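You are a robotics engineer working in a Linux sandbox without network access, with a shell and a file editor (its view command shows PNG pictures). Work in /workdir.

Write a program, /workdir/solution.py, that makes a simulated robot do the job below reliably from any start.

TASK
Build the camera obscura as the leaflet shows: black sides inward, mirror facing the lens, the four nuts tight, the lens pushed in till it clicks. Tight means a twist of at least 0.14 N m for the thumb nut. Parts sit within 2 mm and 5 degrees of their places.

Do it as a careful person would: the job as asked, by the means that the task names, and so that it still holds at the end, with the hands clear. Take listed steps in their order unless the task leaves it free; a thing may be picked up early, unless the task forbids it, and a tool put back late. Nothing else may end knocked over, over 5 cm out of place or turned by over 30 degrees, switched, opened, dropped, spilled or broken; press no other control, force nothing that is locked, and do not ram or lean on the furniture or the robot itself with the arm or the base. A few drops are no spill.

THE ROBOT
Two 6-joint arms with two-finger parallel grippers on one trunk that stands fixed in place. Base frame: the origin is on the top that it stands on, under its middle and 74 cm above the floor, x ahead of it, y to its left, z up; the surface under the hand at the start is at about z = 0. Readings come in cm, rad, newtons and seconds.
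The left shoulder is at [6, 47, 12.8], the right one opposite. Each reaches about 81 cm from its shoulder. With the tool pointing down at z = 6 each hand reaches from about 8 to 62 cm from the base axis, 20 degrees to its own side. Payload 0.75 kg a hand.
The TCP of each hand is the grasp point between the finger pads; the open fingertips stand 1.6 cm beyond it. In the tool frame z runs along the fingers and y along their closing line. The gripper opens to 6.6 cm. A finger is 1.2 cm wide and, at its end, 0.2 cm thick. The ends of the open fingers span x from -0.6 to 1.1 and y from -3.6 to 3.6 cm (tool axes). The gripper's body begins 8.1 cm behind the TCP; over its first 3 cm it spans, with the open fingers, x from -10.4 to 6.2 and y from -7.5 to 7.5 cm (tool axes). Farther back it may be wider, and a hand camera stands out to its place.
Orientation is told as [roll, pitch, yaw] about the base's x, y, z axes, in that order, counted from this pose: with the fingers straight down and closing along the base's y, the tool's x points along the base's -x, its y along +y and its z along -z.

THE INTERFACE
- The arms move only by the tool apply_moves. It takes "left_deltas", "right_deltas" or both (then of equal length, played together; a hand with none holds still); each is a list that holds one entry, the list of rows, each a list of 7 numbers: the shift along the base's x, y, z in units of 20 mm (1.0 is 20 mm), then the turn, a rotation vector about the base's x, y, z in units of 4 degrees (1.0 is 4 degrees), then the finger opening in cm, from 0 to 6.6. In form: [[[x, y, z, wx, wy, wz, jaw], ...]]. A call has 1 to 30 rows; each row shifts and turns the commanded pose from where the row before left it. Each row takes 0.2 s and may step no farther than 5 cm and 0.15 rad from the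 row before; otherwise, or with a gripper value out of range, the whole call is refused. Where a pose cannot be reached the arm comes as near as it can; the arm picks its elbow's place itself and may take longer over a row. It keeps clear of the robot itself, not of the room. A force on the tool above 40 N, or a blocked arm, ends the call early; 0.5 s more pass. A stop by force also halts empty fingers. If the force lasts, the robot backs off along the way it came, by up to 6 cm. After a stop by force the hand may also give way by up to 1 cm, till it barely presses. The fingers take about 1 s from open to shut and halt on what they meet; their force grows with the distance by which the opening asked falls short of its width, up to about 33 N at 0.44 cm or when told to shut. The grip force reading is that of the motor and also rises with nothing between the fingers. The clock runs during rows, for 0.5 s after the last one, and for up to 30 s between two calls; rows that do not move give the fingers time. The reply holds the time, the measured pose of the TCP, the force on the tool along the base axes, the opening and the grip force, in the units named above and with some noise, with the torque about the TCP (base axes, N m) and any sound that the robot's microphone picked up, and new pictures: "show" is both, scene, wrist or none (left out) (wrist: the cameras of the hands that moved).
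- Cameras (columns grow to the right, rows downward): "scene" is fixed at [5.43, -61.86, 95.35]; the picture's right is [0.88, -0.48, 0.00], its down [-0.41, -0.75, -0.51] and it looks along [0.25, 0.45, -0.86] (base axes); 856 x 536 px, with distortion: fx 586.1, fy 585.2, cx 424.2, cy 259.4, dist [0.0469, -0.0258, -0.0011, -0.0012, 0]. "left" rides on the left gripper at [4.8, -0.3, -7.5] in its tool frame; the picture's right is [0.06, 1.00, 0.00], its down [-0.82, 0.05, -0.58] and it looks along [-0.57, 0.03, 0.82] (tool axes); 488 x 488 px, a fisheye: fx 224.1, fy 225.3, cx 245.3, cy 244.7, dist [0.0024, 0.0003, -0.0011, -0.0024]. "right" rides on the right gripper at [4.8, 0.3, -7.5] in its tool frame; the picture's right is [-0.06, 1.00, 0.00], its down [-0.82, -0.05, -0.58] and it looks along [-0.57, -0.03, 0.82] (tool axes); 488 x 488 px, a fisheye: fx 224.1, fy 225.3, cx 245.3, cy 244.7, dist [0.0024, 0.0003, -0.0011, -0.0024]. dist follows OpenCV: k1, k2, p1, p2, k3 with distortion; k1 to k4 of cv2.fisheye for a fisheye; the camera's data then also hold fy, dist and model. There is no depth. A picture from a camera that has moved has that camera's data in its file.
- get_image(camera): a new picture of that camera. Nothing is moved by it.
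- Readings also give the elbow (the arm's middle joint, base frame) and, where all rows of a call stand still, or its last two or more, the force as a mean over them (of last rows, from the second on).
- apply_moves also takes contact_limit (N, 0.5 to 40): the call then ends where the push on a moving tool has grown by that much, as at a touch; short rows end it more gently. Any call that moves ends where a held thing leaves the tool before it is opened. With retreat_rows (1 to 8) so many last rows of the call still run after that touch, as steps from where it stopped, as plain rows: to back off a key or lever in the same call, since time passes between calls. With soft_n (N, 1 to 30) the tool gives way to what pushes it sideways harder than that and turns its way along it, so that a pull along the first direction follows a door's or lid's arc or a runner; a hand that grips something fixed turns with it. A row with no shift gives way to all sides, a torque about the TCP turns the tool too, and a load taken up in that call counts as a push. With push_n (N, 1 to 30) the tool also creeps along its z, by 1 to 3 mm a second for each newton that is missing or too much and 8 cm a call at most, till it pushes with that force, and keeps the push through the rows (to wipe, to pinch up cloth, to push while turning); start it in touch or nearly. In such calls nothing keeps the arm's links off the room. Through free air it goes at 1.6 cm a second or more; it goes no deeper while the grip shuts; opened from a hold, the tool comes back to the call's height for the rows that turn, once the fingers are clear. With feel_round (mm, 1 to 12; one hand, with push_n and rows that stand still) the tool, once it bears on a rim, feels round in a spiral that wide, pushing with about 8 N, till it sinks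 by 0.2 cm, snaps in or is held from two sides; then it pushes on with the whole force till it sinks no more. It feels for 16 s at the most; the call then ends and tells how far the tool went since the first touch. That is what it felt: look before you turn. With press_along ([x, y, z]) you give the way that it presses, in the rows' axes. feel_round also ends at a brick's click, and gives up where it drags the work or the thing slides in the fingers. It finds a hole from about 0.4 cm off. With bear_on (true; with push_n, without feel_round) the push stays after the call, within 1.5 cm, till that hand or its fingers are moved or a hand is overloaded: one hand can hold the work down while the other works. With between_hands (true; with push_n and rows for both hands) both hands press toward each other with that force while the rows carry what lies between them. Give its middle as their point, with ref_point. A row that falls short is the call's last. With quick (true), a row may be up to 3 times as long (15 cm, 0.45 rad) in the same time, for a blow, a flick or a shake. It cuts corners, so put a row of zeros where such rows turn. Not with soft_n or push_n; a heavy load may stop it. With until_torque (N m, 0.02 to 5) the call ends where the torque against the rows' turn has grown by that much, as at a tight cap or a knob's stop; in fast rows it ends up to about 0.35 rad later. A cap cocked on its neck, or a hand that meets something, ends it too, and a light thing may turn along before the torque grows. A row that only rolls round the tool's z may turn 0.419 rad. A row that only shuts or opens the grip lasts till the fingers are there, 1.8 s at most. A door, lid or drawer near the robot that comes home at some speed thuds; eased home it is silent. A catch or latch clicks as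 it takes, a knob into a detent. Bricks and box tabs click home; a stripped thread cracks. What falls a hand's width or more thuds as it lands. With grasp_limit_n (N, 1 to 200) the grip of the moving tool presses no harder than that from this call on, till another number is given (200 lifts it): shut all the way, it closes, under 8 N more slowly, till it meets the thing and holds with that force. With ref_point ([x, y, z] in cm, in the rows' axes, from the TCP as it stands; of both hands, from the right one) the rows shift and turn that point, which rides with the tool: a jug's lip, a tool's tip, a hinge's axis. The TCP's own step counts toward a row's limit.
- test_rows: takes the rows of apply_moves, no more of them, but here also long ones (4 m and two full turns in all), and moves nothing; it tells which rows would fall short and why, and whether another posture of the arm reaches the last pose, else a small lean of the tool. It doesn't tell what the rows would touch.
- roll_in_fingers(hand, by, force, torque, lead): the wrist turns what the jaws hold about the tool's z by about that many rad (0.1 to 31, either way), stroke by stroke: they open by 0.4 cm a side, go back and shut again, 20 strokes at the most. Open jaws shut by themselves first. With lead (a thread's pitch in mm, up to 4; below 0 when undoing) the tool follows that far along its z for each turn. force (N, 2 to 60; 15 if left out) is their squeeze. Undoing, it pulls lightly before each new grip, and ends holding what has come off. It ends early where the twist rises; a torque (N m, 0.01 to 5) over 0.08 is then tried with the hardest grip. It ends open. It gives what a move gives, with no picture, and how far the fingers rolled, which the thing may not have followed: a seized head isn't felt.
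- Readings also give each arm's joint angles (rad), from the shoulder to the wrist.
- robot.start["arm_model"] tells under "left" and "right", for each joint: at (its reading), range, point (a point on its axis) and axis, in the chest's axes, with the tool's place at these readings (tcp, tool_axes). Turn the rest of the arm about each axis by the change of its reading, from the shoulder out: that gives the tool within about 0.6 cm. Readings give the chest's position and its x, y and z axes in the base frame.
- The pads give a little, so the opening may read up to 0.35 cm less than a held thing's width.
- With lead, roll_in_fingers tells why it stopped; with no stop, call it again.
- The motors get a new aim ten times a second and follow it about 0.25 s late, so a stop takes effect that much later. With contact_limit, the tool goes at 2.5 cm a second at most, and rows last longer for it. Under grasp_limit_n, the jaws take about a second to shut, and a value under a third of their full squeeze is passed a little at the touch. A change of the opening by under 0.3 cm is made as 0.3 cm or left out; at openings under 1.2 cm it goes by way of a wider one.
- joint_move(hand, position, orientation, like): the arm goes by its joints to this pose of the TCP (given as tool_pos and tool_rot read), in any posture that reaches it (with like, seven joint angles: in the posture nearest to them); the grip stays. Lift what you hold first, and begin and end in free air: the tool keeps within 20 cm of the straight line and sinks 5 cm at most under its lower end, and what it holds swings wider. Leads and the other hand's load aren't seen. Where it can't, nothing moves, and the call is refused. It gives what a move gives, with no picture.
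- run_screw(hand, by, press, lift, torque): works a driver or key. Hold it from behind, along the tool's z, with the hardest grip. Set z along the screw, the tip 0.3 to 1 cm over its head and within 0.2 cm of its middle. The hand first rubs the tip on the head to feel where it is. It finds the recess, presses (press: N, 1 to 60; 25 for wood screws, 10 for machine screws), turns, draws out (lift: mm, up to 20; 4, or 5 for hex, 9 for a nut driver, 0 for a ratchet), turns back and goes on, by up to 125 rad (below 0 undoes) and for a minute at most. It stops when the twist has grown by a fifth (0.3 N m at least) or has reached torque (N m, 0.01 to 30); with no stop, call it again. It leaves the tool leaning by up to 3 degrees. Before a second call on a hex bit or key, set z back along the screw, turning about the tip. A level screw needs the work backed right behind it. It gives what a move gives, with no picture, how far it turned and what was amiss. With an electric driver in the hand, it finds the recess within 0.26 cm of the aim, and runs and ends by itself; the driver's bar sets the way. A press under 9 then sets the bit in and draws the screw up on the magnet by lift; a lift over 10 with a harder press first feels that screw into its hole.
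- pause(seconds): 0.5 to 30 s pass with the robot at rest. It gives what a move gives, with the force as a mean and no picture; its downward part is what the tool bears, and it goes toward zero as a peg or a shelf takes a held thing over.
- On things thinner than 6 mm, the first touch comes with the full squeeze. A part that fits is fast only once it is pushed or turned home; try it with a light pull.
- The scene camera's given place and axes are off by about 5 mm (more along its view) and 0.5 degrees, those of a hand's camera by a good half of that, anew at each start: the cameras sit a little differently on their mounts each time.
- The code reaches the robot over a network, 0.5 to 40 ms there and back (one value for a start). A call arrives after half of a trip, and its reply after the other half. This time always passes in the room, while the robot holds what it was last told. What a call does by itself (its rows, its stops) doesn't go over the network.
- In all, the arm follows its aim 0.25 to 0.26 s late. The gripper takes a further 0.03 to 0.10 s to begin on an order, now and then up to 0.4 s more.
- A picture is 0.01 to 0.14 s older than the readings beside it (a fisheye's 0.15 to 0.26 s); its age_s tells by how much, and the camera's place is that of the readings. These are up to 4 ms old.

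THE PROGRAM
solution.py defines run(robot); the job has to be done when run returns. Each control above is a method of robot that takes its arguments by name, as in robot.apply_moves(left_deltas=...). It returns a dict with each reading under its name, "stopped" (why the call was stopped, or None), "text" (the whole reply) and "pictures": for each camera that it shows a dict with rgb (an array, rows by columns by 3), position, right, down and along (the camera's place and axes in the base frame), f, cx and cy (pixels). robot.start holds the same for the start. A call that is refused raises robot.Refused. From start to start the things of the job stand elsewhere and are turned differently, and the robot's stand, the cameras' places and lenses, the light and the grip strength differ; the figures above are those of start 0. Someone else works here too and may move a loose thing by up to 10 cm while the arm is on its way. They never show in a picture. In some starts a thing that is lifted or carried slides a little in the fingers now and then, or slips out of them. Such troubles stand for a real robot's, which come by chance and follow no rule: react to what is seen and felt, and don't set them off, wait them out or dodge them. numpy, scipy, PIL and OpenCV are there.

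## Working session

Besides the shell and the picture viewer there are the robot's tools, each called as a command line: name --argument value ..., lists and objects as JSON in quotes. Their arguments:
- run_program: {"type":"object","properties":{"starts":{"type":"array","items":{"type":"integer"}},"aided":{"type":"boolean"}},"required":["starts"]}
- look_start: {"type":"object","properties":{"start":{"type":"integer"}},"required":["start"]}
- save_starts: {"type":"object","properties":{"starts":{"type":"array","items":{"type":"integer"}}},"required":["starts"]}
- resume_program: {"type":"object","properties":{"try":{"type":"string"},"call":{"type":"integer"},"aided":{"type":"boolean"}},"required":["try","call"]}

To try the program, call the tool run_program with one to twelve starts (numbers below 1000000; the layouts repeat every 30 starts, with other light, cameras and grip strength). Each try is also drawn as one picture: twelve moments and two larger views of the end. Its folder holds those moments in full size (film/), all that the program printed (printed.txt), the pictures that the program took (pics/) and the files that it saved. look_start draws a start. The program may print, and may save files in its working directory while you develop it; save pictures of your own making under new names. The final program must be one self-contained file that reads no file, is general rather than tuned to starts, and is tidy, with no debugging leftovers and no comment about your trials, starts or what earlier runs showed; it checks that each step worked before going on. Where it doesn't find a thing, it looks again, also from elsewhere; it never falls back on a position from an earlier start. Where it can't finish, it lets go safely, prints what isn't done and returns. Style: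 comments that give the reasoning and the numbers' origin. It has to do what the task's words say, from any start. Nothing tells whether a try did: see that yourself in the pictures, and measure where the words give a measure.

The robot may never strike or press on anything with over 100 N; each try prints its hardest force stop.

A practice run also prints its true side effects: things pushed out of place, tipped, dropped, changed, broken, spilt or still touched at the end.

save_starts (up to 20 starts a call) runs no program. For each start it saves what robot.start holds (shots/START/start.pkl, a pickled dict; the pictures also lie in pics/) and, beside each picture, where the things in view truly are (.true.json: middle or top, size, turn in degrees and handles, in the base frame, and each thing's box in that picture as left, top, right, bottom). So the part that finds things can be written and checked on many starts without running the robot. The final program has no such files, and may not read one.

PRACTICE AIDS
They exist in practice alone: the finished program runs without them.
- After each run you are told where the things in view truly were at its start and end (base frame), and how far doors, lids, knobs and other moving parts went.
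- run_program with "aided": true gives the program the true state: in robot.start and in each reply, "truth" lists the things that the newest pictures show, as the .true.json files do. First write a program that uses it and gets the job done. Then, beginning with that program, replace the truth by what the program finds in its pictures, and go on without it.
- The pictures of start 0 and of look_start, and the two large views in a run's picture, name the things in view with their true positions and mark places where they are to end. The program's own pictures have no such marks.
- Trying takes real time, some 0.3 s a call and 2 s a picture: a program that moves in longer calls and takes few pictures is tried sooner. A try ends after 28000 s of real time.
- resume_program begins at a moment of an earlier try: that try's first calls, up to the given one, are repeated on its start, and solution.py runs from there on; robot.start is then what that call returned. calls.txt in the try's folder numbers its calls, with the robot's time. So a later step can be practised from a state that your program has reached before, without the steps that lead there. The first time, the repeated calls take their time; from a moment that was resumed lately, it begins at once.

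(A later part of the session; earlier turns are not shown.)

```bash
cd /workdir; sed -n 290,570p src/i_hand.py
```

```text
            rig.grip(arm, 0, grasp_limit_n=squeeze)
            if abs(arm.gap - HANDLING["nut"].width) < .13:
                return
        raise Lost(arm.load)

    def tighten(self):
        """Turns on in small steps with the hardest grip. True once the twist is enough, False if the nut still runs.

        The reading holds 0.02 N m of friction and scatters by 0.03, so four readings are averaged. The pads slip at about 0.2.
        """
        arm, twists = self.arm, []
        self.regrip(0, 200)
        for _ in range(14):
            self.roll(arm.aim[5] + .04, .015)
            twists.append(-arm.pose()[:3, 2] @ self.rig.reply[arm.name + "_wrist_torque"])
            if len(twists) >= 4 and not .045 < np.mean(twists[-4:]) < TIGHT + .05:
                break
        self.log += " T" + "".join(" %.0f" % (100 * t) for t in twists[-4:])  # dev
        self.rig.send({arm: [arm.q]})
        return np.mean(twists[-4:]) > TIGHT + .02

    def wind(self, stroke):
        """One more stroke; true if the nut is then tight. A light grip gives way where the roll is a little off centre and
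        so leaves the base in place; the last strokes are slower and firmer, so that the nut's landing is felt."""
        self.height = max(0, THREAD - PITCH * stroke * WOUND / np.pi)
        self.regrip(-WOUND, 6 if stroke < 5 else 12)
        if stroke < 5:
            self.roll(WOUND)
            return False
        self.log += " s%d" % stroke  # dev
        return (not self.roll(WOUND, .2, until_torque=.05) or stroke > 6) and self.tighten()

    def run_down(self):
        """Stroke after stroke till the nut is tight. If that fails, it is left on its rod to be looked at anew."""
        arm, nut = self.arm, self.arm.load
        arm.width = 0  # the fingers open and shut on it from now on
        try:
            tight = any(map(self.wind, range(16)))
        except Trouble:
            tight = False
        self.rig.grip(arm, 3.2, grasp_limit_n=200)
        if not tight:
            arm.load = None
            raise Lost(nut)

    def run(self):
        arm, gate = self.arm, self.seat.gates[0]
        self.hover(gate.level)
        if self.feel(gate, gate.level - PRESS) > gate.level - .15:
            self.feel(gate, gate.level - PRESS - .1)
        self.rig.send({arm: [arm.q + SHOULDER * arm.stick(arm.q)]})
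        self.roll(WOUND, .3)
        self.rig.send({arm: [arm.q]})
        if not self.caught():
            self.roll(-WOUND, .3)
            return False
        self.run_down()
        return True


class LevelInsertion(Insertion):
    """For the lens, which goes in level: all joints bring it forward, and the soft wrist keeps the push light."""

    def lowered(self, q, height):
        way = self.rig.base.T[:3, :3] @ self.seat.out * (height - self.where(q)[0])
        return within_reach(self.arm, shift(*way) @ self.arm.pose(q))

    def stroke(self, ways, path):
        self.rig.stroke(self.arm, self.arm.hold, ways, path, joints=(0, 2, 3, 4, 5), weight=(.7, 1, 1, 1, 2, 2))

    def run(self):
        """Pushes ever harder till the lens is heard to snap in. It looks home before that, so only the sound tells."""
        arm, rig, clicks = self.arm, self.rig, self.rig.clicks
        if not self.enter():
            return False
        rig.send({arm: [arm.q]})
        holder = rig.other(arm)
        held = rig.clicks == clicks and rig.hold_down(holder)
        # With no hand on the build, the lens itself has to bear down on it.
        entry, way = arm.q, rig.base.T[:3, :3] @ -self.seat.out - [0, 0, 0 if held else .4]
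        for force in range(6, 35, 4):
            if rig.clicks > clicks or self.where()[0] < -.8:
                break
            aim = arm.bearing(self.lowered(entry, self.where()[0] - .1), arm.hold[:3, 3], force * way)
            done = rig.send({arm: np.linspace(arm.aim, aim, 4)[1:]}, 3)
            r = rig.reply  # dev
            print("push", force, "h %.2f" % self.where()[0], self.where()[1] * [10, 10, 10, 57, 57, 57], "dq", (arm.aim - arm.q) * 1000, r[arm.name + "_wrist_force"], r[arm.name + "_wrist_torque"], r[holder.name + "_wrist_force"], rig.truth("base", rig.base.middle), flush=True)  # dev
            self.log += " p%d %.2f %.0f" % (force, self.where()[0], (np.array(r[arm.name + "_wrist_force"]) @ rig.base.T[:3, :3])[0])  # dev
            if not done:
                break
        rig.send({arm: np.linspace(arm.aim, arm.q, 4)[1:]})
        if held:
            rig.send({holder: np.linspace(holder.aim, holder.q, 4)[1:]})
            rig.withdraw(holder, 0)
            if rig.clicks == clicks:
                rig.look_on(arm, arm.q)
        return rig.clicks > clicks


class Hands(Watcher):
    def see_part(self, view, part, reaches, turns=(0,)):
        """Fits a part on the table to a close view. Gives how far it lay off; if it is gone, it is lost."""
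        before, part.pivot = part.T, frame(axes=part.T[:3, :3].T)
        fit = self.best_fit([view], part, [part.T @ about(2, angle * DEG) for angle in turns], NEARBY, reaches)
        if fit < .45:  # a shadow's edge may have drawn the fit aside
            level = part.T @ part.pivot
            fit = self.best_fit([view], part, [part.T, self.likeliest([view], part, level @ NUDGES @ inv(part.pivot), 5)], NEARBY, CLOSE)
        count, _, bare = Search([view], []).cover(part, view)
        print("   bare %.2f of %d" % (bare / (count + 1), count))  # dev
        if fit < .2 or bare > .5 * count + 20 and part.name not in ("screen", "mirror block"):
            raise Lost(part)
        return offset(before, part.T)

    def take(self, part, carry):
        """True once the hand holds the part clear of its place; False if it lies otherwise than the plan had it."""
        arm, grasp, handling = carry.arm, carry.grasp, HANDLING[part.name]
        print("  take", part.name, arm.name, "cost %.1f lean %.0f" % (carry.cost, np.arccos(-grasp[2, 2]) / DEG), "relay" * (not carry.goal.seat))  # dev
        self.park(self.other(arm))
        arm.jaw, part.T = handling.opening, carry.start.T
        # Which way a post's grooves face shows well only from this near.
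        turns = (0, 90, 180, 270) if part.kind is KINDS["post"] else (0,)
        back = max(6, (part.T[2, 2] > .9) * (part.shape.high[2] + 1 - at(grasp, (0, 0, TIP))[2]))
        off = self.see_part(self.look_from(arm, within_reach(arm, part.T @ grasp @ shift(z=-back))), part, FAR_OFF, turns)
        if norm(off[:3]) > 1.2 or norm(off[3:]) > .3 and len(handling.twins) < 12:
            return False
        self.settle(arm, part.T @ grasp @ shift(z=-3), .2)
        self.see_part(self.snap(arm), part, CLOSE)
        self.settle(arm, part.T @ grasp, .1, PADS)
        tool = part.T @ grasp
        self.send({arm: [arm.q]}, 1, "wrist")  # aimed at where they are, the joints do not creep on while the fingers shut
        self.see_part(self.view(arm), part, CLOSE[2:])
        self.tell("at grasp", arm, tool)  # dev
        self.grip(arm, 0)
        self.tell("shut", arm, tool)  # dev
        width = handling.width * (np.abs(grasp[:2, 1]).sum() if part.name == "post" else 1)  # a post may be taken by its corners
        if abs(arm.gap - width + .1) > min(.3 + (width - handling.width) / 2, width / 3):
            self.grip(arm, handling.opening)
            raise Lost(part)
        # The fingers centre the part along their closing line; along the other two axes it lies as they met it.
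        arm.load, arm.width, arm.hold = part, arm.gap, shift(*(inv(arm.pose()) @ tool)[:3, 3] * [1, 0, 1]) @ inv(grasp)
        self.things.remove(part)
        part.pivot = EYE
        if not self.on_base(part.T):
            part.home = Goal(part.T, carry.start.away, kind=part.kind)
        self.glide(arm, shift(*carry.start.away + [0, 0, 1]) @ arm.pose(), 1)
        return True

    def set_down(self, arm, goal):
        """Puts the held part on the table, or back into its stand."""
        part, tool = arm.load, goal.T @ inv(arm.hold)
        self.travel(arm, within_reach(arm, shift(*goal.away + [0, 0, .5]) @ tool))
        self.settle(arm, shift(*goal.away - [0, 0, .8]) @ tool, .2, arm.hold[:3, 3], 3)
        if goal.kind.stand is STAND:  # shaken across, a panel finds its slot
            path = self.line(arm, shift(z=.3) @ tool, .07)
            self.stroke(arm, arm.hold, np.sin(np.arange(len(path)) * np.pi / 2)[:, None] * Y, path)
        self.glide(arm, shift(z=-.25) @ tool, .3, free=False)
        self.release(arm, min(arm.width + .45, OPEN))
        part.become(goal.kind, flat(*offset(goal.T, part.T)[:2], 0) @ goal.T)
        self.withdraw(arm, max(arm.jaw, HANDLING[part.name].opening))

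    def release(self, arm, opening):
        part, arm.load = arm.load, None
        part.T = arm.pose() @ arm.hold
        self.things.append(part)
        self.grip(arm, opening)

    def withdraw(self, arm, opening):
        """Opens the fingers and draws them back along their own line."""
        self.grip(arm, opening)
        for far in (6, 4, 2):
            if strain(arm.angles(arm.pose() @ shift(z=-far))) < np.inf:
                return self.glide(arm, arm.pose() @ shift(z=-far))

    def insert(self, arm, seat, T):
        """Brings the held part into its seat; T is its frame on the base."""
        def tool(height):
            return self.base.T @ shift(*seat.out * height) @ T @ seat.gates[0].pose @ inv(arm.hold)

        if seat.name != "nut":  # a rolling hand needs all the room round it
            self.travel(arm, within_reach(arm, tool(seat.depth + 2.5)))
            self.look_on(arm, within_reach(arm, tool(0)))
        for attempt in range(5):
            if seat.name == "nut":  # with the wrist wound up, the first roll takes the nut almost a turn onto the thread
                T = T @ about(2, within_reach(arm, tool(0))[5] + WOUND - .05)
                self.travel(arm, within_reach(arm, tool(seat.depth + 2.5)))
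            self.see_load(self.see_build(arm, FAR_OFF)[0])
            for _ in range(3):
                self.settle(arm, tool(seat.depth + 1), .15, arm.hold[:3, 3], 3)
                if self.see_load(self.see_build(arm, CLOSE)[0]) < .3:
                    break
            insertion, done = {"lens": LevelInsertion, "nut": Screwing}.get(seat.name, Insertion)(self, arm, seat, T, attempt), False
            try:
                done = insertion.run()
            finally:
                self.say(seat.name[:4], arm.name[0], "%.0f" % (np.arccos(-arm.pose()[2, 2]) / DEG), done, insertion.log, "h %.2f" % insertion.where()[0])  # dev
                if arm.load and not done:
                    self.back_out(arm, tool(seat.depth + 2), seat.depth + 2 - insertion.where()[0])
            if done:
                return
        raise Trouble("the " + seat.name + " does not go into its seat")

    def back_out(self, arm, tool, rise):
        """Draws the part out of its seat to that pose of the tool; if that is beyond reach, the hand just rises."""
        try:
            self.glide(arm, tool, .7, free=False)
        except Lost:
            raise
        except Trouble:
            self.follow({arm: np.array([raised(arm.q, height) for height in np.linspace(0, rise, 12)[1:]])}, free=False)

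    def hold_down(self, arm):
        """Presses on the top plate with shut fingers: left to itself, the build slides at about 18 N. False if this hand cannot."""
        for tool in self.footholds(arm):
            try:
                self.grip(arm, 0)
                self.travel(arm, arm.angles(shift(z=3) @ tool))
            except Trouble:
                continue
            self.settle(arm, shift(z=1) @ tool, .15, (0, 0, TIP), 4)
            self.glide(arm, shift(z=-.3) @ tool, .3, free=False)
            self.send({arm: np.linspace(arm.aim, arm.bearing(arm.q, (0, 0, TIP), np.array([0, 0, -18])), 5)[1:]}, 2)
            self.tell("hold", arm, tool)  # dev
            return True
        return False

    def rattle(self, arm, size):
        """Shakes the loosened fingers sideways, so that the part between them finds its way down."""
        beats, across = np.arange(1, 25)[:, None] * 2 * np.pi, arm.pose()[:3, 1]
        upright = inv(arm.pose()) @ flat(*arm.pose()[:2, 3], np.arctan2(across[1], across[0]), arm.pose()[2, 3])
        self.stroke(arm, upright, size * (np.sin(beats / 6) * X + .8 * np.sin(beats / 8) * Y))

    def see_seated(self, arm, part, seat, T):
        """How far the released part is from its place; None if it does not show there."""
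        views, _ = self.see_build(arm, CLOSE)
        for _ in range(2):
            fit = self.best_fit(views, part, [self.base.T @ shift(*seat.out * height) @ T for height in (0, .4)], ASTRAY, CLOSE)
            if fit > .4:
                break
            part.T = self.base.T @ shift(*seat.out * .2) @ T  # the hand may see too little of the build without it
            self.fit_build(views, FAR_OFF, part)
        self.record("seated", views)  # dev
        off = offset(T @ shift(*part.shape.middle), inv(self.base.T) @ part.T @ shift(*part.shape.middle))
        self.check(part, T, fit, off)  # dev
        return off if fit > .15 else None

    def let_go(self, arm, seat, T):
        """Releases the part in its seat. True if it is then seen to be home."""
        part = arm.load
        self.release(arm, max(HANDLING[part.name].width + .35, arm.jaw))
        for size in (0, 1, 1.2, 1.4, 1, 1.6):
            if size:
                self.rattle(arm, size)
            off = self.see_seated(arm, part, seat, T)
            if off is None or off[:3] @ seat.out < .2 or seat.name in ("nut", "lens"):
                break
        self.withdraw(arm, HANDLING[part.name].loose)
        if off is None:
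            raise Lost(part)
        return off[:3] @ seat.out < .2 or seat.name in ("nut", "lens")

    def carry_out(self, part, carry):
        """Takes the part and puts it down at the goal, or fits it there. Gives the seat if it is then home in one."""
        arm, seat = carry.arm, carry.goal.seat
        self.grudges[arm, carry.grasp.tobytes()] += 1.5
        if self.take(part, carry):
            if seat:
                T = min(seat.frames, key=lambda T: norm(offset(self.base.T @ T, carry.goal.T)[3:]))
                self.insert(arm, seat, T)
                return self.secure(part, seat, T) if self.let_go(arm, seat, T) else None
            self.set_down(arm, carry.goal)
            self.say("relay", part.name[:4], arm.name[0], part.middle.round())  # dev
        self.grudges[arm, carry.grasp.tobytes()] -= 1.5
        return None

    def secure(self, part, seat, T):
        part.become(KINDS[part.name], self.base.T @ T)
        self.built.append(part)
        return seat
```

```bash
cd /workdir; cat src/j_job.py
```

```text
from i_hand import *

# ---------------------------------------------------------------- sliding the base

# The base is too heavy to lift, but it slides when it is held by the mirror's brass frame.
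BY_THE_FRAME = [pinch(WINDOW, 0, FLOOR + .06, yaw) for yaw in (0, 90, 180, 270)]
FRAME_WIDTH = 6.1
BULK = Shape(box(9.5, 6.4, (0, 14), ANY))  # the finished build
USUAL_RELAYS = 5  # of posts and nuts, which the rough cost of a site leaves out


def remoteness(frames, T):
    """How far the ends of the base lie in each of these frames from where they do at T."""
    return np.max([norm(frames[:, :2] @ [x, 0, 0, 1] - T[:2] @ [x, 0, 0, 1]) for x in (-9, 9)], 0)


class Slider(Hands):
    """The arms reach a seat steadily only within some 50 cm of a shoulder, so the base is first slid to where they do."""

    def crowding(self, frames, tool, need):
        """What it costs that the palm comes nearer than that to the mast or the leaflet."""
        palms = frames[:, :3, :3] @ at(tool, (0, 0, -12)) + frames[:, :3, 3]
        tall = [thing for thing in self.things + self.fixed if thing.shape in (POLE, LEAFLET)]
        return sum((np.maximum(0, need - thing.shape.distance(at(inv(thing.T), palms))) / 1.5) ** 2 for thing in tall)

    def seat_costs(self, frames, seat, holds, walls):
        """For each of these frames of the base: how awkward that seat is to fill with the best of these holds, clear of those walls."""
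        options, costs, away = {}, np.full(len(frames), 30.), frames[:, :3, :3] @ seat.out * (seat.depth + 1)
        for (arm, grasp, cost), T in itertools.product(sorted(holds, key=lambda hold: hold[2]), seat.frames):
            tool = T @ grasp
            wrist, (blades, palm) = (arm, *(at(tool, (0, 0, -HAND)) / 2).round()), hand_parts(tool, HANDLING[seat.name].loose)
            if wrist not in options and awkwardness(np.pi, np.arccos(np.clip(-seat.out @ tool[:3, 2], -1, 1)), seat) < np.inf:
                if lowest(palm) > 1 and clearance([palm], walls, 1) > .6 and clearance([blades], walls, 1) > .1:
                    options[wrist] = arm, tool, cost
        for arm, tool, cost in options.values():
            rough = cost + rough_costs(arm, frames, tool, away, seat)
            some = rough < costs
            costs[some] = np.minimum(costs[some], rough[some] + self.crowding(frames[some], tool, 12 if seat.name == "nut" else 10))
        return costs

    def site_costs(self, frames):
        """For each of these frames of the base: about how awkward the whole job is there."""
        total, walls = 0, [Thing(BASE, EYE)]
        for step in STEPS:
            name, handling = step[0].name, HANDLING[step[0].name]
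            # Only panels have to go straight from their stands to their seats; all else can be put down on the way.
            relayed = [(arm, grasp, cost + RELAY + 1) for arm in self.arms for grasp, cost in handling.grasps if KINDS[name].stand is not STAND]
            if len(step) == 4:
                total += sum(self.seat_costs(frames, seat, relayed, walls) - RELAY - 1 for seat in step)
            else:
                holds = [relayed + self.holds(part, self.starts(part, part.T), handling.opening) for part in self.parts(name)]
                total += np.min([sum(self.seat_costs(frames, *pair, walls) for pair in zip(step, order)) for order in itertools.permutations(holds)], 0)
            walls += [Thing(KINDS[name].shape, seat.frames[0]) for seat in step]
        return total

    def loose_parts(self):
        return [part for part in self.parts() if part is not self.base and not part.kind.stand]

    def slides(self):
        """The frames to which the base can slide in steps of 1 cm or 10 degrees, the toll for each, and a function that
        gives the way to one of them. A loose part in the way costs about as much as 12 cm."""
        def room(things):
            points = np.vstack([at(thing.T, thing.shape.skin) for thing in things])
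            points = np.unique(np.round(points[(points[:, 2] < 12) & (norm(points[:, :2] - self.base.T[:2, 3]) < 38), :2] * 2) / 2, axis=0)
            return np.concatenate([norm(np.maximum(np.abs((points - places[:, None]) @ about(2, yaw)[:2, :2]) - BASE.high[:2], 0)).min(1, initial=9) for yaw in yaws])

        def way_to(end):
            return [frames[end]] if end == start else way_to(before[end]) + [frames[end]]

        steps, yaws = np.arange(-20., 21), yaw_of(self.base.T) + np.arange(36) * 10 * DEG
        places = self.base.T[:2, 3] + np.stack(np.meshgrid(steps, steps), -1).reshape(-1, 2)
        frames = np.repeat([about(2, yaw) for yaw in yaws], len(places), 0)
        frames[:, :2, 3] = np.tile(places, (36, 1))
        start, cells = len(places) // 2, np.arange(len(frames)).reshape(36, len(steps), len(steps))
        loose = self.loose_parts()
        hard = room([thing for thing in self.things + self.fixed if thing not in loose + [self.base]])
        stretch = np.min([rough_costs(arm, frames, BY_THE_FRAME[0], (0, 0, 1.2)) for arm in self.arms], 0)
        free = (hard >= min(1.2, hard[start] - .01)) & (stretch < 3) & (self.crowding(frames, BY_THE_FRAME[0], 9) < 1)
        toll = np.where(free, 1 + np.maximum(0, 2.5 - hard) + sum(2 * ramp(room([part]), 2.5, 1.2) for part in loose), np.inf)
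        toll[start] = 1
        pairs = [(cells, np.roll(cells, 1, 0), 1.5), (cells[:, 1:], cells[:, :-1], 1), (cells[..., 1:], cells[..., :-1], 1),
                 (cells[:, 1:, 1:], cells[:, :-1, :-1], 1.4), (cells[:, 1:, :-1], cells[:, :-1, 1:], 1.4)]
        a, b, length = np.concatenate([[a.ravel(), b.ravel(), length * (toll[a] + toll[b]).ravel() / 2] for a, b, length in pairs], 1)
        some = length < np.inf
        graph = csr_matrix((length[some], (a[some].astype(int), b[some].astype(int))), (len(frames),) * 2)
        far, before = dijkstra(graph, False, start, return_predecessors=True)
        return frames, far, way_to

    def clearing(self, way):
        """A loose part that lies in this way or that the build would hem in at its end, and the carry that takes it aside.

        None if all is clear; a carry without an arm if a part in the way cannot be taken.
        """
        swept, bulk, stuck = [Thing(BASE, T) for T in way[1:]], Thing(BULK, way[-1]), None
        for part in self.loose_parts():
            in_way = clearance([part], swept, 1) < min(1, clearance([part], [self.base], 1) - .05)
            if in_way or part.name != "post" and clearance([part], [bulk], 4) < 4:
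                goals = self.imagined(way[-1]).goals(next(step for step in STEPS if step[0].name == part.name))
                carry = self.relay(part, goals, swept[::2] + [bulk])
                if carry.arm:
                    return part, carry
                stuck = (part, carry) if in_way else stuck
        return stuck

    def imagined(self, T):
        """A copy of all this to plan in, with the base at T."""
        twin, twins = copy.copy(self), {thing: copy.copy(thing) for thing in self.things}
        twin.things, twin.base, twin.arms = list(twins.values()), twins[self.base], [copy.copy(arm) for arm in self.arms]
        twin.base.T, twin.built, (twin.left, twin.right) = T, [twin.base], twin.arms
        return twin

    def rehearse(self, way, limit):
        """What the whole job costs if the base goes this way, planned carry by carry; it is given up beyond that limit."""
        twin, total = self.imagined(self.base.T), 0
        while total < limit and (choice := twin.clearing(way)):
            part, carry = choice
            if not carry.arm:
                return np.inf
            part.become(carry.goal.kind, carry.goal.T)
            total += RELAY
            self.told.append("clear " + part.name[:4])  # dev
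        twin.base.T = way[-1]
        for step in STEPS:
            seats = list(step)
            while seats and total < limit:
                part, (cost, arm, grasp, _, goal) = twin.next_carry(seats)
                part.become(goal.kind or KINDS[part.name], goal.T)
                total += cost if goal.seat else RELAY
                self.told.append(part.name[:2].replace("le", "LE" if part.name == "lens" else "le") + ":" + arm.name[0] + ("%.0f/%.0f/%.0f" % (cost, np.arccos(-(goal.T @ grasp)[2, 2]) / DEG, (arm.angles(shift(*goal.away) @ goal.T @ grasp)[2] - STRAIGHT) / DEG) if goal.seat else "*"))  # dev
                if goal.seat:
                    twin.built.append(part)
                    seats.remove(goal.seat)
        if total < limit:  # the lens needs the other hand to hold the build
            arm.q = arm.angles(goal.T @ grasp)
            total += 15 * (not twin.footholds(twin.other(arm)))
            self.told.append("hold %d" % len(twin.footholds(twin.other(arm))))  # dev
        return total

    def choose_site(self):
        """Rehearses the job at the likeliest sites. What it costs there beyond the usual is held against their neighbours too."""
        frames, far, way_to = self.slides()
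        costs, best = np.full(len(frames), np.inf), (np.inf, self.base.T)
        costs[far < 70] = self.site_costs(frames[far < 70]) + .2 * far[far < 70] + 2 * (far[far < 70] > 0)
        for _ in range(10):
            site = costs.argmin()
            if costs[site] + USUAL_RELAYS * RELAY > best[0] - 2:
                break
            self.told = []  # dev
            try:
                cost = .2 * far[site] + 2 * (far[site] > 0) + self.rehearse(way_to(site), min(best[0], 99))
            except Stuck:
                cost = np.inf
            self.tried("site (%.0f %.0f %.0f) far %.0f rough %.0f exact %.0f" % (*frames[site][:2, 3], yaw_of(frames[site]) / DEG, far[site], costs[site], cost), cost < best[0])  # dev
            best = cheapest(best, (cost, frames[site]))
            costs += np.clip(cost - costs[site] - USUAL_RELAYS * RELAY, 3, 20) * np.exp(-(remoteness(frames, frames[site]) / 5) ** 2)
        return best[1]

    def leg(self, arm, grasp, way):
        """As many of the first steps of this way as the arm can drag the base through, and their strain."""
        steps, total, last = [], 0, None
        for T in way[:11]:
            q = arm.angles(shift(z=1.2) @ T @ grasp)
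            if strain(q) == np.inf or last is not None and abs(q[5] - last[5]) > 1:
                break
            if clearance(hand_parts(T @ grasp, OPEN), [thing for thing in self.things + self.fixed if thing is not self.base], 1) < .8:
                break
            steps, total, last = steps + [T], total + strain(q), q
        return steps, total

    def see_base(self, arm, reaches):
        frames = [self.base.T @ about(2, angle * DEG) for angle in ((0,) if reaches is CLOSE else (0, 7, -7))]
        view = self.snap(arm)
        if self.best_fit([view], self.base, frames, NEARBY, reaches) < .35:
            raise Lost(self.base)

    def drag(self, way):
        """Slides the base along the first stretch of that way."""
        arm, grasp, steps, _ = min(((arm, grasp, *self.leg(arm, grasp, way)) for arm in self.arms for grasp in BY_THE_FRAME),
                                   key=lambda choice: choice[3] / 10 - len(choice[2]))
        if len(steps) < 2:
            return False
        self.park(self.other(arm))
        arm.jaw = OPEN
        above = raised(arm.angles(self.base.T @ grasp), 11)
        self.travel(arm, above, still=1)
        self.see_base(arm, FAR_OFF)
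        self.settle(arm, shift(z=3) @ self.base.T @ grasp, .15)
        self.see_base(arm, CLOSE)
        tool = self.base.T @ grasp
        self.settle(arm, shift(z=.1) @ tool, .1, PADS, 4)
        self.glide(arm, shift(z=-.25) @ tool, .2, free=False)
        self.grip(arm, 0)
        if abs(arm.gap - FRAME_WIDTH) < .25:
            # Pulling up by 0.5 cm takes some weight off the table; with more, the pads slip off the low frame.
            hold, tools = inv(arm.pose()) @ self.base.T, [tool] + [shift(z=.5) @ T @ grasp for T in steps]
            path = [arm.angles(moved(A, offset(A, B) * k / 4)) for A, B in zip(tools, tools[1:]) for k in (1, 2, 3, 4)]
            held, lead = self.follow({arm: np.array(path)}, free=False), np.zeros(6)
            for _ in range(2 * held):  # the soft arm trails its aim by a centimetre or two
                lead = lead + offset(arm.pose(), tools[-1]) * [1, 1, 0, 0, 0, 1]
                q = arm.angles(moved(tools[-1], lead))
                if norm(offset(arm.pose(), tools[-1])[:2]) > .3 and norm(lead[:2]) < 4 and q is not None:
                    self.send({arm: np.linspace(arm.aim, q, 6)[1:]}, 1)
            self.tell("dragged", arm, steps[-1] @ grasp)  # dev
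            T = arm.pose() @ hold
            self.base.T = flat(*(T @ shift(WINDOW, 0, FLOOR))[:2, 3], yaw_of(T)) @ shift(-WINDOW)
            q = arm.angles(self.base.T @ grasp)
            self.send({arm: np.linspace(arm.aim, q, 4)[1:]}, 1)
        t = self.truth("base", self.base.middle)  # dev
        self.say("drag", arm.name[0], len(steps), "gap", arm.gap, "want", offset(way[0], steps[-1])[[0, 1, 5]] * [1, 1, 57], "miss", t and np.r_[t["centre"][:2] - steps[-1][:2, 3], wrap(t["yaw"] * DEG - yaw_of(steps[-1])) * 57].round(1))  # dev
        self.grip(arm, OPEN)
        self.glide(arm, shift(z=4) @ self.base.T @ grasp)
        self.glide(arm, arm.pose(raised(arm.q, 7)))
        self.see_base(arm, FAR_OFF)
        return True

    def advance(self, site):
        """Takes one thing out of the base's way to that site, or drags it a stretch. True once it is as near as it gets."""
        frames, far, way_to = self.slides()
        way = way_to(np.argmin(far + 10 * remoteness(frames, site)) if remoteness(self.base.T[None], site) > 1.8 else far.argmin())
        choice = self.clearing(way)
        if choice and choice[1].arm:
            self.carry_out(*choice)
            return False
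        return bool(choice) or not self.drag(way)


# ---------------------------------------------------------------- the job


class Job(Slider):
    def __init__(self, robot):
        super().__init__(robot)
        self.open_seats = [seat for step in STEPS for seat in step]

    def clear_hands(self):
        """Puts back what a hand still holds, and draws the hands out from among the parts."""
        for arm in self.arms:
            if arm.load:
                self.set_down(arm, arm.load.home)
            if arm.pose()[2, 3] < ROD_TOP + 4 and self.room(arm, arm.q) < 2:
                self.withdraw(arm, arm.jaw if arm.jaw > 0 else min(arm.gap + 1, OPEN))

    def sits_in(self, part, seat):
        """Whether a lost part is seen in that seat, or on its rim."""
        T = seat.frames[0]
        views = self.look_round(at(self.base.T @ T, part.shape.middle), 20, (-70, 30))
        if views:
            self.refit(views, Group(*self.built), NEARBY, FAR_OFF)
        frames = [self.base.T @ shift(*seat.out * height) @ T for height in (0, .4, seat.depth)]
        return views and self.best_fit(views, part, frames, ASTRAY, CLOSE) > .55

    def recover(self, part, seats):
        """Finds a part again that has been moved or has fallen. Gives the seat if it turns out to be home in one of these."""
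        self.say("LOST", part.name, part.middle.round())  # dev
        last = part.T
        gone = [thing for thing in self.things if thing is part or thing.name == "stand" and norm(thing.T[:2, 3] - last[:2, 3]) < 1.5]
        self.things = [thing for thing in self.things if thing not in gone]
        for arm in self.arms:
            arm.jaw = OPEN if self.room(arm, arm.q) > 3 else arm.jaw
        for seat in seats:
            if norm((self.base.T @ seat.frames[0] - last)[:2, 3]) < 3 and self.sits_in(part, seat):
                self.things.append(part)
                part.become(KINDS[part.name], part.T)
                return self.finish(part, seat)
        self.floor = ROD_TOP
        self.seek(self.look_round(at(last, part.shape.middle) * [1, 1, 0], 28, (-100, -20, 60)))
        if part is self.base:
            self.base = self.parts("base")[0]
            self.built = [self.base]
        return None

    def finish(self, part, seat):
        """Gives the seat if the part that sits in it is home, or is a nut that can be run down from there."""
        T = seat.frames[0]
        if seat.name == "nut":
            _, arm, grasp, _, goal = self.plan(part, self.base.T @ T, self.goals([seat]))
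            if not arm:
                raise Stuck("a nut is out of reach on its rod")
            self.park(self.other(arm))
            arm.jaw = HANDLING["nut"].loose
            self.travel(arm, within_reach(arm, shift(z=3) @ goal.T @ grasp))
            self.things.remove(part)
            arm.load, arm.hold = part, inv(grasp)
            Screwing(self, arm, seat, T, 0).run_down()
            self.let_go(arm, seat, T)
        home = (inv(self.base.T) @ part.T - T)[:3, 3] @ seat.out < .2
        return self.secure(part, seat, T) if seat.name == "nut" or home and seat.name != "lens" else None

    def persist(self, action, seats=(), times=12):
        """Repeats the action till it gives a result, and mends in between what has gone wrong."""
        lost, self.grudges = None, collections.Counter()
        for _ in range(times):
            try:
                self.clear_hands()
                result, lost = self.recover(lost, seats) if lost else action(), None
                if result:
                    return result
            except Trouble as trouble:
                self.say("TROUBLE", trouble)  # dev
                lost = getattr(trouble, "part", lost)
        raise Stuck("too many setbacks")

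    def build(self):
        self.seek(self.find_base(), calibrate=True)
        self.built = [self.base]
        self.keep("survey")  # dev
        site = self.choose_site()
        self.persist(lambda: self.advance(site), times=24)
        for step in STEPS:
            while seats := [seat for seat in step if seat in self.open_seats]:
                self.open_seats.remove(self.persist(lambda: self.carry_out(*self.next_carry(seats)), seats))
            self.keep("step%d" % STEPS.index(step))  # dev

    def rest(self):
        """Leaves both hands empty and clear of everything, as far as they can get there."""
        for action in (self.clear_hands, *[functools.partial(self.park, arm) for arm in self.arms]):
            try:
                action()
            except Trouble as trouble:
                print("While clearing the hands:", trouble)


def run(robot):
    job = Job(robot)
    try:
        job.build()
        print("The camera obscura is built.")
    except (Stuck, Trouble, robot.Refused) as reason:
        print("Stopped:", reason, "- not fitted:", ", ".join(seat.name for seat in job.open_seats))
    job.rest()
```

```bash
cd /workdir; cat src/h_plan.py src/g_survey.py
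```

```text
from g_survey import *

# ---------------------------------------------------------------- grasps and seats

PADS = (0, 0, 1)  # the point of the tool that is brought to a part
LEANS = (0, 15, -15, 30, -30, 45, -45, 60, -60)  # about the closing line, which keeps the pads flat on a part's faces


def pinch(x, y, z, yaw=0, lean=0):
    """The tool in a part's frame, its pads round x, y and its fingertips down to z. At yaw 0 they close along y."""
    tool = flat(x, y, yaw * DEG) @ DOWN @ about(1, lean * DEG) @ shift(z=-1)
    return shift(z=z - at(tool, [(-.23, 0, TIP), (.76, 0, TIP)])[:, 2].min()) @ tool


class Handling:
    """How a kind of part is taken: its width there, the opening to come with, how far it rises to get free, and its grasps.

    places lists x, y, z, yaw and a cost; each also counts with the hand turned half round, and at each lean. Those of
    makeshifts, and leans of a quarter turn, serve only to lay the part elsewhere. twins are the turns that leave it the same.
    """

    def __init__(self, width, opening, rise, places, twins=(EYE,), makeshifts=()):
        def grasps(places, leans):
            return [(pinch(x, y, z, yaw + half, lean), cost) for x, y, z, yaw, cost in places for half in halves for lean in leans]

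        self.width, self.opening, self.rise, self.loose, self.twins = width, opening, rise, min(width + 1.3, OPEN), twins
        halves = (0,) if any(np.allclose(twin, about(2, np.pi)) for twin in twins) else (0, 180)
        self.grasps, self.makeshifts = grasps(places, LEANS), grasps(places, (90, -90)) + grasps(makeshifts, LEANS)


def turns(axis, step):
    return [about(axis, angle * DEG) for angle in range(0, 360, step)]


END_FOR_END = frame((0, 0, 8), turn(np.pi * unit(np.array([1, 1, 0]))))  # of a post, which swaps its two grooves
HANDLING = {
    "mirror block": Handling(5.4, OPEN, 2, [(1, 0, 1.6, 0, 0)], makeshifts=[(0, 0, .15, 90, 2)]),
    "post": Handling(2.2, 4, 2, [(0, 0, z, yaw, cost) for yaw in (0, 90) for z, cost in ((2.5, 0), (5.4, .6))], (EYE, END_FOR_END),
                     [(0, 0, 5.4, yaw, 1) for yaw in (45, 135)]),
    "side panel": Handling(.4, 2.4, 2.5, [(0, 0, 3.5, 0, 0), (0, 0, 5.2, 0, .4)]),
    "end panel": Handling(.4, 2.4, 2.5, [(0, 0, 3.5, 0, 0), (0, 0, 5.2, 0, .4)]),
    "lens board": Handling(.4, 2.4, 2.5, [(0, 0, 6, 0, 0)]),
    "top plate": Handling(1.8, 3.6, 2, [(KNOB, 0, 1.15, yaw, 0) for yaw in range(0, 180, 30)]),
    "nut": Handling(2, 3.8, 2, [(0, 0, .2, 0, 0)], turns(2, 30)),
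    "screen": Handling(5.8, OPEN, 2, [(0, 0, .65, 0, 0)], turns(2, 90)),
    "hood": Handling(.27, 2.2, 2, [(-3.46, 0, 3.1, 90, 0), (-1.3, 3.46, 3, 0, .3), (-1.3, -3.46, 3, 0, .3)]),
    "lens": Handling(3.7, 5.4, 3, [(-1.7, 0, -.7, 0, 0)], turns(0, 15))}


class Gate:
    """A rim on the way into a seat: the part's height when it rests on it, and how the part is held to pass it.

    ways are the shifts and turns of the part in which the opening is sought, each of the size of a stroke.
    """

    def __init__(self, level, ways, pose=EYE):
        self.level, self.ways, self.pose = level, np.array(ways), pose


STROKE = .5  # the soft joints follow about half of such a quick stroke
X, Y, Z, _, _, YAW = STROKE * np.eye(6)


def grooves(half, tilt):
    """A panel goes in askew: one corner first and only half into its groove, then, pushed along, the other one.

    So each corner has to find its groove in one direction only.
    """
    askew, drop = about(1, tilt * DEG), half * np.sin(tilt * DEG)
    return [Gate(PANEL_HEIGHT + drop, [Y, X / 3], shift(-.12) @ askew),
            Gate(PANEL_HEIGHT - drop, [(Y - YAW / half) / 2, X / 3], shift(.15) @ askew)]


class Seat:
    """Where a part belongs on the base, the gates by which it comes in, and how far it is left to drop at the end."""

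    def __init__(self, name, T, gates, out=(0, 0, 1), drop=0.):
        self.name, self.frames, self.gates, self.drop = name, [T @ twin for twin in HANDLING[name].twins], gates, drop
        self.out, self.depth = np.array(out, float), gates[0].level


TOP = POCKET + 8  # of the posts and panels
DECK = TOP + .8  # of the top plate
ROD_STEP = 10.3  # a rod is thinner above this height
ASKEW = about(1, -2.5 * DEG) @ about(0, 2 * DEG)
# The leaflet's steps in their order; the seats of one step may be filled in any order.
STEPS = [
    [Seat("mirror block", shift(WINDOW, 0, FLOOR), [Gate(.4, [X, Y, YAW / 15])])],
    [Seat("post", flat(*place, yaw * DEG, POCKET), [Gate(ROD_TOP - POCKET, [X, Y]), Gate(ROD_STEP - POCKET, [X, Y])], drop=FLOOR - POCKET)
     for place, yaw in zip(RODS, (180, 90, 0, -90))],
    [Seat("side panel", flat(0, y, yaw * DEG, FLOOR), grooves(6.55, 3.5)) for y, yaw in ((-4.3, 0), (4.3, 180))],
    [Seat("end panel", flat(7.2, 0, 90 * DEG, FLOOR), grooves(3.65, 5.5))],
    [Seat("lens board", flat(-7.2, 0, -90 * DEG, FLOOR), grooves(3.65, 5.5))],
    [Seat("top plate", shift(z=TOP), [  # askew, so that it meets the rods one by one
        *[Gate(ROD_TOP - TOP + rise, [X, Y, YAW / 20], ASKEW) for rise in (.46, -.16)], Gate(ROD_STEP - TOP, [X, Y, YAW / 20])])],
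    [Seat("nut", shift(*place, DECK), [Gate(ROD_TOP - DECK, [X, Y])]) for place in RODS],
    [Seat("screen", shift(WINDOW, 0, DECK), [Gate(.52, [X, Y, YAW / 15])])],
    [Seat("hood", shift(WINDOW, 0, DECK), [Gate(level, [X, Y, YAW / 15]) for level in (1.4, .52)])],
    [Seat("lens", shift(-8.4, 0, FLOOR + BORE), [Gate(1.18, [Y, Z])], out=(-1, 0, 0))]]


FOOTHOLDS = [(7.1, 0), (-3.9, 3.1), (-3.9, -3.1), (4.4, 4.7), (4.4, -4.7)]  # bare spots on the top plate, by the hood and the nuts
RELAY = 2.5  # what it costs to put a part down on the way; an easy carry costs 0, a poor one about 5


class Goal:
    """A frame for a part, and the way out from there till it is free: in a seat, or in some pose on the table."""

    def __init__(self, T, away, seat=None, kind=None):
        self.T, self.away, self.seat, self.kind = T, np.array(away, float), seat, kind


Carry = collections.namedtuple("Carry", "cost arm grasp start goal", defaults=[np.inf] + [None] * 4)


def awkwardness(bend, lean, seat):
    """Of an elbow bent so little, and of fingers at this angle to the way in. A seat needs a steadier arm than the table."""
    if seat is None:
        return (np.maximum(0, 50 * DEG - bend) / (15 * DEG)) ** 2 + (lean / (55 * DEG)) ** 2 + np.where(lean > 65 * DEG, np.inf, 0)
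    # A nut is run down by rolling the hand, so the fingers have to stand along its axis.
    slant = np.where(lean > (.05 if seat.name == "nut" else 80 * DEG), np.inf, (lean / (30 * DEG)) ** 2)
    return (np.maximum(0, 60 * DEG - bend) / (11 * DEG)) ** 2 + slant


def rough_costs(arm, frames, tool, away, seat=None):
    """About how awkward it is to have the tool so in each of these frames and to move it away, judged by the wrist's distance alone."""
    wrists = frames[:, :3, :3] @ at(tool, (0, 0, -HAND)) + frames[:, :3, 3] - arm.shoulder
    far, upper = np.maximum(norm(wrists), norm(wrists + away)), np.hypot(ELBOW_OUT, UPPER_ARM)
    bend = np.arccos(np.clip((far ** 2 - upper ** 2 - FOREARM ** 2) / (2 * upper * FOREARM), -1, 1))
    lean = np.arccos(np.clip(-(frames[:, :3, :3] @ tool[:3, 2] * unit(np.asarray(away, float))).sum(1), -1, 1))
    return awkwardness(bend, lean, seat) + np.where((bend < 18 * DEG) | (bend > 150 * DEG), np.inf, 0)


def rough_goal_costs(arm, grasp, goals):
    return rough_costs(arm, np.array([goal.T for goal in goals]), grasp, np.array([goal.away for goal in goals]), goals[0].seat)


def cheapest(*choices):
    return min(choices, key=lambda choice: choice[0])


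class Planner(Surveyor):
    grudges = collections.Counter()  # what a failure has added to the cost of an arm's grasp

    def goals(self, seats):
        return [Goal(self.base.T @ T, self.base.T[:3, :3] @ seat.out * (seat.depth + 1), seat) for seat in seats for T in seat.frames]

    def on_base(self, T):
        return (np.abs(at(inv(self.base.T), T[:3, 3])[:2]) < BASE.high[:2]).all()

    def starts(self, part, T):
        """The frames in which the part can be taken from T. From the base it has to rise clear of the rods."""
        handling = HANDLING[part.name]
        rise = max(handling.rise, self.on_base(T) * (ROD_TOP + 1 - lowest(Thing(part.shape, T))))
        return [Goal(T @ twin, (0, 0, rise)) for twin in handling.twins]

    def stretch(self, arm, grasp, goal):
        """How awkward it is to have the part at that goal, and to move it away."""
        tool = goal.T @ grasp
        lean = np.arccos(np.clip(-tool[:3, 2] @ unit(goal.away), -1, 1))
        if awkwardness(np.pi, lean, goal.seat) == np.inf:
            return np.inf
        near, far = arm.angles(tool), arm.angles(shift(*goal.away) @ tool)
        if max(strain(near), strain(far)) == np.inf or abs(near[5] - far[5]) > 1:
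            return np.inf
        twisted = (max(0, abs(near[3]) - .9) / .5) ** 2 + (abs(near[5]) > 2.8)
        return float(awkwardness(min(near[2], far[2]) - STRAIGHT, lean, goal.seat)) + twisted

    def tightness(self, arm, tool, gap, part, T):
        """What it costs to have the hand there, by how near it comes to things. The part lies at T."""
        fingers, palm = hand_parts(tool, gap)
        upper, fore = arm_parts(arm, arm.angles(tool))
        others = [thing for thing in self.things if thing is not part] + self.fixed
        loose = [thing for thing in others if thing not in self.built and thing.name != "stand"]
        room = min(clearance([palm, fore], others + [Thing(part.shape, T)], min(2, lowest(palm))), clearance([palm], [upper], 2),
                   clearance([fingers], loose, 2) + .3, 6 * clearance([fingers], others, .4), 12 * lowest(fingers))
        return (2 - room) ** 2 if room > .6 else np.inf

    def easiest(self, part, arm, grasp, goals, gap):
        """The cost of the best of these goals, with the room for the hand, and that goal."""
        best, rough = (np.inf, None), rough_goal_costs(arm, grasp, goals)
        for k in rough.argsort():
            if rough[k] >= best[0] - .2:
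                break
            cost = self.stretch(arm, grasp, goals[k])
            if cost < best[0] - .2:
                best = cheapest(best, (cost + self.tightness(arm, goals[k].T @ grasp, gap, part, goals[k].T), goals[k]))
        return best

    def plan(self, part, T, goals, grasps=None):
        """The easiest way to carry the part from T to one of the goals."""
        handling, starts, best = HANDLING[part.name], self.starts(part, T), Carry()
        holds = [(cost + self.grudges[arm, grasp.tobytes()], arm, grasp) for arm in self.arms for grasp, cost in grasps or handling.grasps]
        choices = [(cost + rough_goal_costs(arm, grasp, starts).min() + rough_goal_costs(arm, grasp, goals).min(), cost, arm, grasp)
                   for cost, arm, grasp in holds]
        for least, cost, arm, grasp in sorted(choices, key=lambda choice: choice[0]):
            if least >= best.cost - .2:
                break
            taking, start = self.easiest(part, arm, grasp, starts, handling.opening)
            placing, goal = self.easiest(part, arm, grasp, goals, handling.loose) if start else (np.inf, None)
            best = cheapest(best, Carry(cost + taking + placing, arm, grasp, start, goal))
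        return best

    def holds(self, part, goals, gap, grasps=None):
        """Each arm and grasp that can have the part at one of these goals, with its cost."""
        found = [(arm, grasp, cost + self.easiest(part, arm, grasp, goals, gap)[0])
                 for arm in self.arms for grasp, cost in grasps or HANDLING[part.name].grasps]
        return [hold for hold in found if hold[2] < np.inf]

    def spots(self, part, kind, firsts, lasts, obstacles):
        """Frames on the table for the part in the pose of that kind, each with about what it costs to come with one of the
        first holds and to go on with one of the last. The fingers need room round it, and the palm at a height of 11 cm."""
        places = np.stack(np.meshgrid(np.arange(-2., 50, 2), np.arange(-50., 51, 2), 0.), -1).reshape(-1, 3)
        low, middle, high = [np.min([thing.shape.distance(at(inv(thing.T), places + [0, 0, z])) for thing in obstacles], 0) for z in (.7, 5, 11)]
        spare = np.minimum(low, middle) - norm(at(kind.rest, part.shape.skin)[:, :2]).max()
        costs = np.repeat(((np.maximum(0, 7 - spare) / 4) ** 2 + (np.maximum(0, 12 - high) / 2) ** 2)[spare > 2.5], 12)
        spots = np.tile([about(2, yaw) @ kind.rest for yaw in np.arange(12) * np.pi / 6], (len(costs) // 12, 1, 1))
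        spots[:, :3, 3] += np.repeat(places[spare > 2.5], 12, 0)
        twins = HANDLING[part.name].twins
        for holds, twins in ((firsts, [EYE]), (lasts, twins[::len(twins) // 12 + 1])):
            upright = [(arm, twin @ grasp, cost) for arm, grasp, cost in holds for twin in twins if (kind.rest @ twin @ grasp)[2, 2] < -.4]
            costs = costs + np.min([costs + np.inf] + [cost + rough_costs(arm, spots, tool, (0, 0, 2)) for arm, tool, cost in upright], 0)
        return spots, costs

    def relay(self, part, goals, keep_off=()):
        """The easiest first carry to a free spot from which the part gets to a goal, with the cost of both carries."""
        handling, best = HANDLING[part.name], Carry()
        obstacles = [thing for thing in self.things + self.fixed if thing is not part] + list(keep_off)
        kinds = [kind for kind in dict.fromkeys((KINDS[part.name], part.kind, *TIPPED[part.name][:1])) if not kind.stand]
        lasts = self.holds(part, goals, handling.loose) if kinds else []
        for grasps in (handling.grasps, handling.makeshifts) if lasts else ():
            firsts = [] if best.arm else self.holds(part, self.starts(part, part.T), handling.opening, grasps)
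            for kind in kinds if firsts else ():
                spots, costs = self.spots(part, kind, firsts, lasts, obstacles)
                for number in range(50):
                    if len(costs) and costs.min() < best.cost - RELAY - .3 and (number < 8 or not best.arm):
                        spot = spots[costs.argmin()]
                        costs[norm(spots[:, :2, 3] - spot[:2, 3]) < 3] = np.inf
                        first = self.plan(part, part.T, [Goal(spot, (0, 0, handling.rise), kind=kind)], grasps)
                        best = cheapest(best, first._replace(cost=first.cost + RELAY + (self.plan(part, spot, goals).cost if first.arm else 0)))
        return best

    def footholds(self, arm):
        """Poses in which this hand can press on the top plate with shut fingers, clear of the other one; the easiest first."""
        choices, found = [], []
        for spot, yaw, lean, tilt in itertools.product(FOOTHOLDS, range(0, 360, 30), (0, 15, -15, 30, -30, 45, -45), (0, 15, -15)):
            tool = self.base.T @ flat(*spot, yaw * DEG, DECK) @ DOWN @ about(1, lean * DEG) @ about(0, tilt * DEG) @ shift(z=-TIP)
            choices.append((strain(arm.angles(shift(z=3) @ tool)) + (lean ** 2 + tilt ** 2) / 400, tool))
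        near = [thing for thing in self.things if thing.name not in ("top plate", "base")]
        for cost, tool in sorted(choices, key=lambda choice: choice[0]):
            blades, palm = hand_parts(tool, 0)
            if cost < np.inf and len(found) < 3 and arm.angles(tool) is not None and clearance([blades], near, .6) >= .6:
                if clearance([palm, arm_parts(arm, arm.angles(tool))[1]], near + self.robot_parts(arm), 2) >= 2:
                    found.append(tool)
        return found

    def next_carry(self, seats):
        """The part to take next for one of these seats, and how: the easiest pair of the pairing that is easiest as a whole."""
        parts = [part for part in self.parts(seats[0].name) if part not in self.built]
        carries = {(part, seat): self.plan(part, part.T, self.goals([seat])) for part in parts for seat in seats}
        dearest = 50 if parts[0].kind.stand is STAND else RELAY + 2  # a panel cannot be put down on the way
        pairing = min((list(zip(parts, order)) for order in itertools.permutations(seats)),
                      key=lambda pairs: sum(min(carries[pair].cost, dearest) for pair in pairs))
        for part, seat in sorted(pairing, key=lambda pair: carries[pair].cost):
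            carry = carries[part, seat]
            if carry.cost > RELAY + 1.5:
                carry = cheapest(carry, self.relay(part, self.goals(seats)))
            if carry.arm:
                return part, carry
        raise Stuck("there is no way to bring the " + seats[0].name + " to its seat")
from f_rig import *

# ---------------------------------------------------------------- the survey

# Where the left hand looks from at first (the right one mirrors it): x, y, z, then yaw and two leans in degrees.
# All lie above the parts and short of the leaflet. The turns vary widely so that each joint's error shows.
SWEEP = [(4, 22, 24, -20, 0, 0), (17, 11, 24, -110, 0, 10), (26, -1, 24, -60, -20, 0), (35, 5, 24, 20, -10, 18),
         (33, 14, 21, -120, 10, -15), (41, 25, 24, -80, 0, -15), (28, 26, 27, -20, -10, 10), (16, 24, 24, 30, 5, -10),
         (24, 35, 24, -15, -5, 0), (36, 41, 23, -60, -10, -10), (31, 54, 25, 30, 10, 5)]
FAR = [(55, 27), (52, 52)]  # looked at once the leaflet's place is known


class Surveyor(Rig):
    def sweep_views(self, extra):
        """One hand sweeps outward while the other sweeps inward."""
        def posture(arm, x, y, z, yaw, pitch, roll):
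            return arm.angles(flat(x, arm.side * y, arm.side * (yaw + extra) * DEG, z) @ DOWN @ about(1, pitch * DEG) @ about(0, arm.side * roll * DEG))

        self.park(self.right)
        views = []
        for places in zip(SWEEP, SWEEP[::-1]):
            self.follow({arm: self.sweep(arm, [arm.q, posture(arm, *place)]) for arm, place in zip(self.arms, places)}, still=2, show="wrist")
            views += [self.view(arm) for arm in self.arms]
        return views

    def find_base(self):
        """Finds the base and the leaflet, and with the base a first calibration of the arms. Gives all views taken."""
        def sight(views):
            return {view: seen for view in views for seen in [sight_base(view)] if seen is not None}

        for extra in (0, 35):
            views = self.sweep_views(extra)
            for arm in self.arms:
                centre_camera(arm, [view for view in views if view.arm is arm])
            sightings = sight(views)
            if sightings:
                break
        else:
            raise Stuck("the base is nowhere to be seen")
        self.base = calibrate(views, sightings)
        self.things = [self.base, self.find_leaflet(views)]
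        for arm in (self.right, self.left):
            self.park(self.other(arm))
            for roll in np.array([130, 60, -60, -130, 0]) * DEG * np.sign(arm.q[5]):
                if sum(view.arm is arm for view in sightings) < 6:
                    more = self.look_at(arm, at(self.base.T, (0, 0, 2)), 28, roll)
                    views += more
                    sightings.update(sight(more))
            for x, y in FAR:
                views += self.look_at(arm, np.array([x, arm.side * y, 0]), 30)
        self.base = calibrate(views, sightings)
        self.things = [self.base, self.find_leaflet(views)]
        return views

    def find_leaflet(self, views):
        return Thing(LEAFLET, Search(views, [self.base]).guesses(PRINT, (53, 0), (18, 40), 1)[0][1], "leaflet")

    def parts(self, name=None):
        return [thing for thing in self.things if isinstance(thing, Part) and name in (None, thing.name)]

    def missing(self, names):
        return [KINDS[name] for name in names for _ in range(KINDS[name].count - len(self.parts(name)))]

    def seek(self, views, calibrate=False):
        """Finds the parts that are missing. What the views leave unexplained is looked at again, from nearer and from other
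        sides, and after each round of looks a poorer likeness will do."""
        lacking, looks, visited, self.floor = None, 0, [], ROD_TOP
        while lacking != []:
            search = Search(views, self.things)
            tipped = not calibrate or lacking is not None
            found = [part for family in FAMILIES for part in search.find(self.missing(family), tipped, .55 - .05 * looks)]
            self.things = search.known
            lacking = self.missing(KINDS)
            if calibrate:
                loose = {part: part.kind.play for part in self.parts()}
                adjust(views, loose, [thing for thing in self.things if thing not in loose], (4, 3, 2, 1.5), calibrate=True)
            print("seek", looks, len(views), "missing", [kind.name[:6] for kind in lacking], [(p.name, p.middle.round(), p.marks) for p in found if looks])  # dev
            if lacking and not found:  # otherwise the better calibration may be enough
                if looks == 4:
                    raise Stuck("not found: " + ", ".join(kind.name for kind in lacking))
                looks += 1
                for point in search.riddles(lacking, self.fixed, visited):
                    views = views + self.look_round(point, 22, np.array([-90, 10]) + 40 * looks)
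                    visited.append(point)
        self.floor = 0

    def look_round(self, point, distance, rolls):
        """Views of that point from the nearer hand."""
        arm = self.left if point[1] > 0 else self.right
        self.park(self.other(arm))
        return [view for roll in rolls for view in self.look_at(arm, point, distance, roll * DEG)]
```

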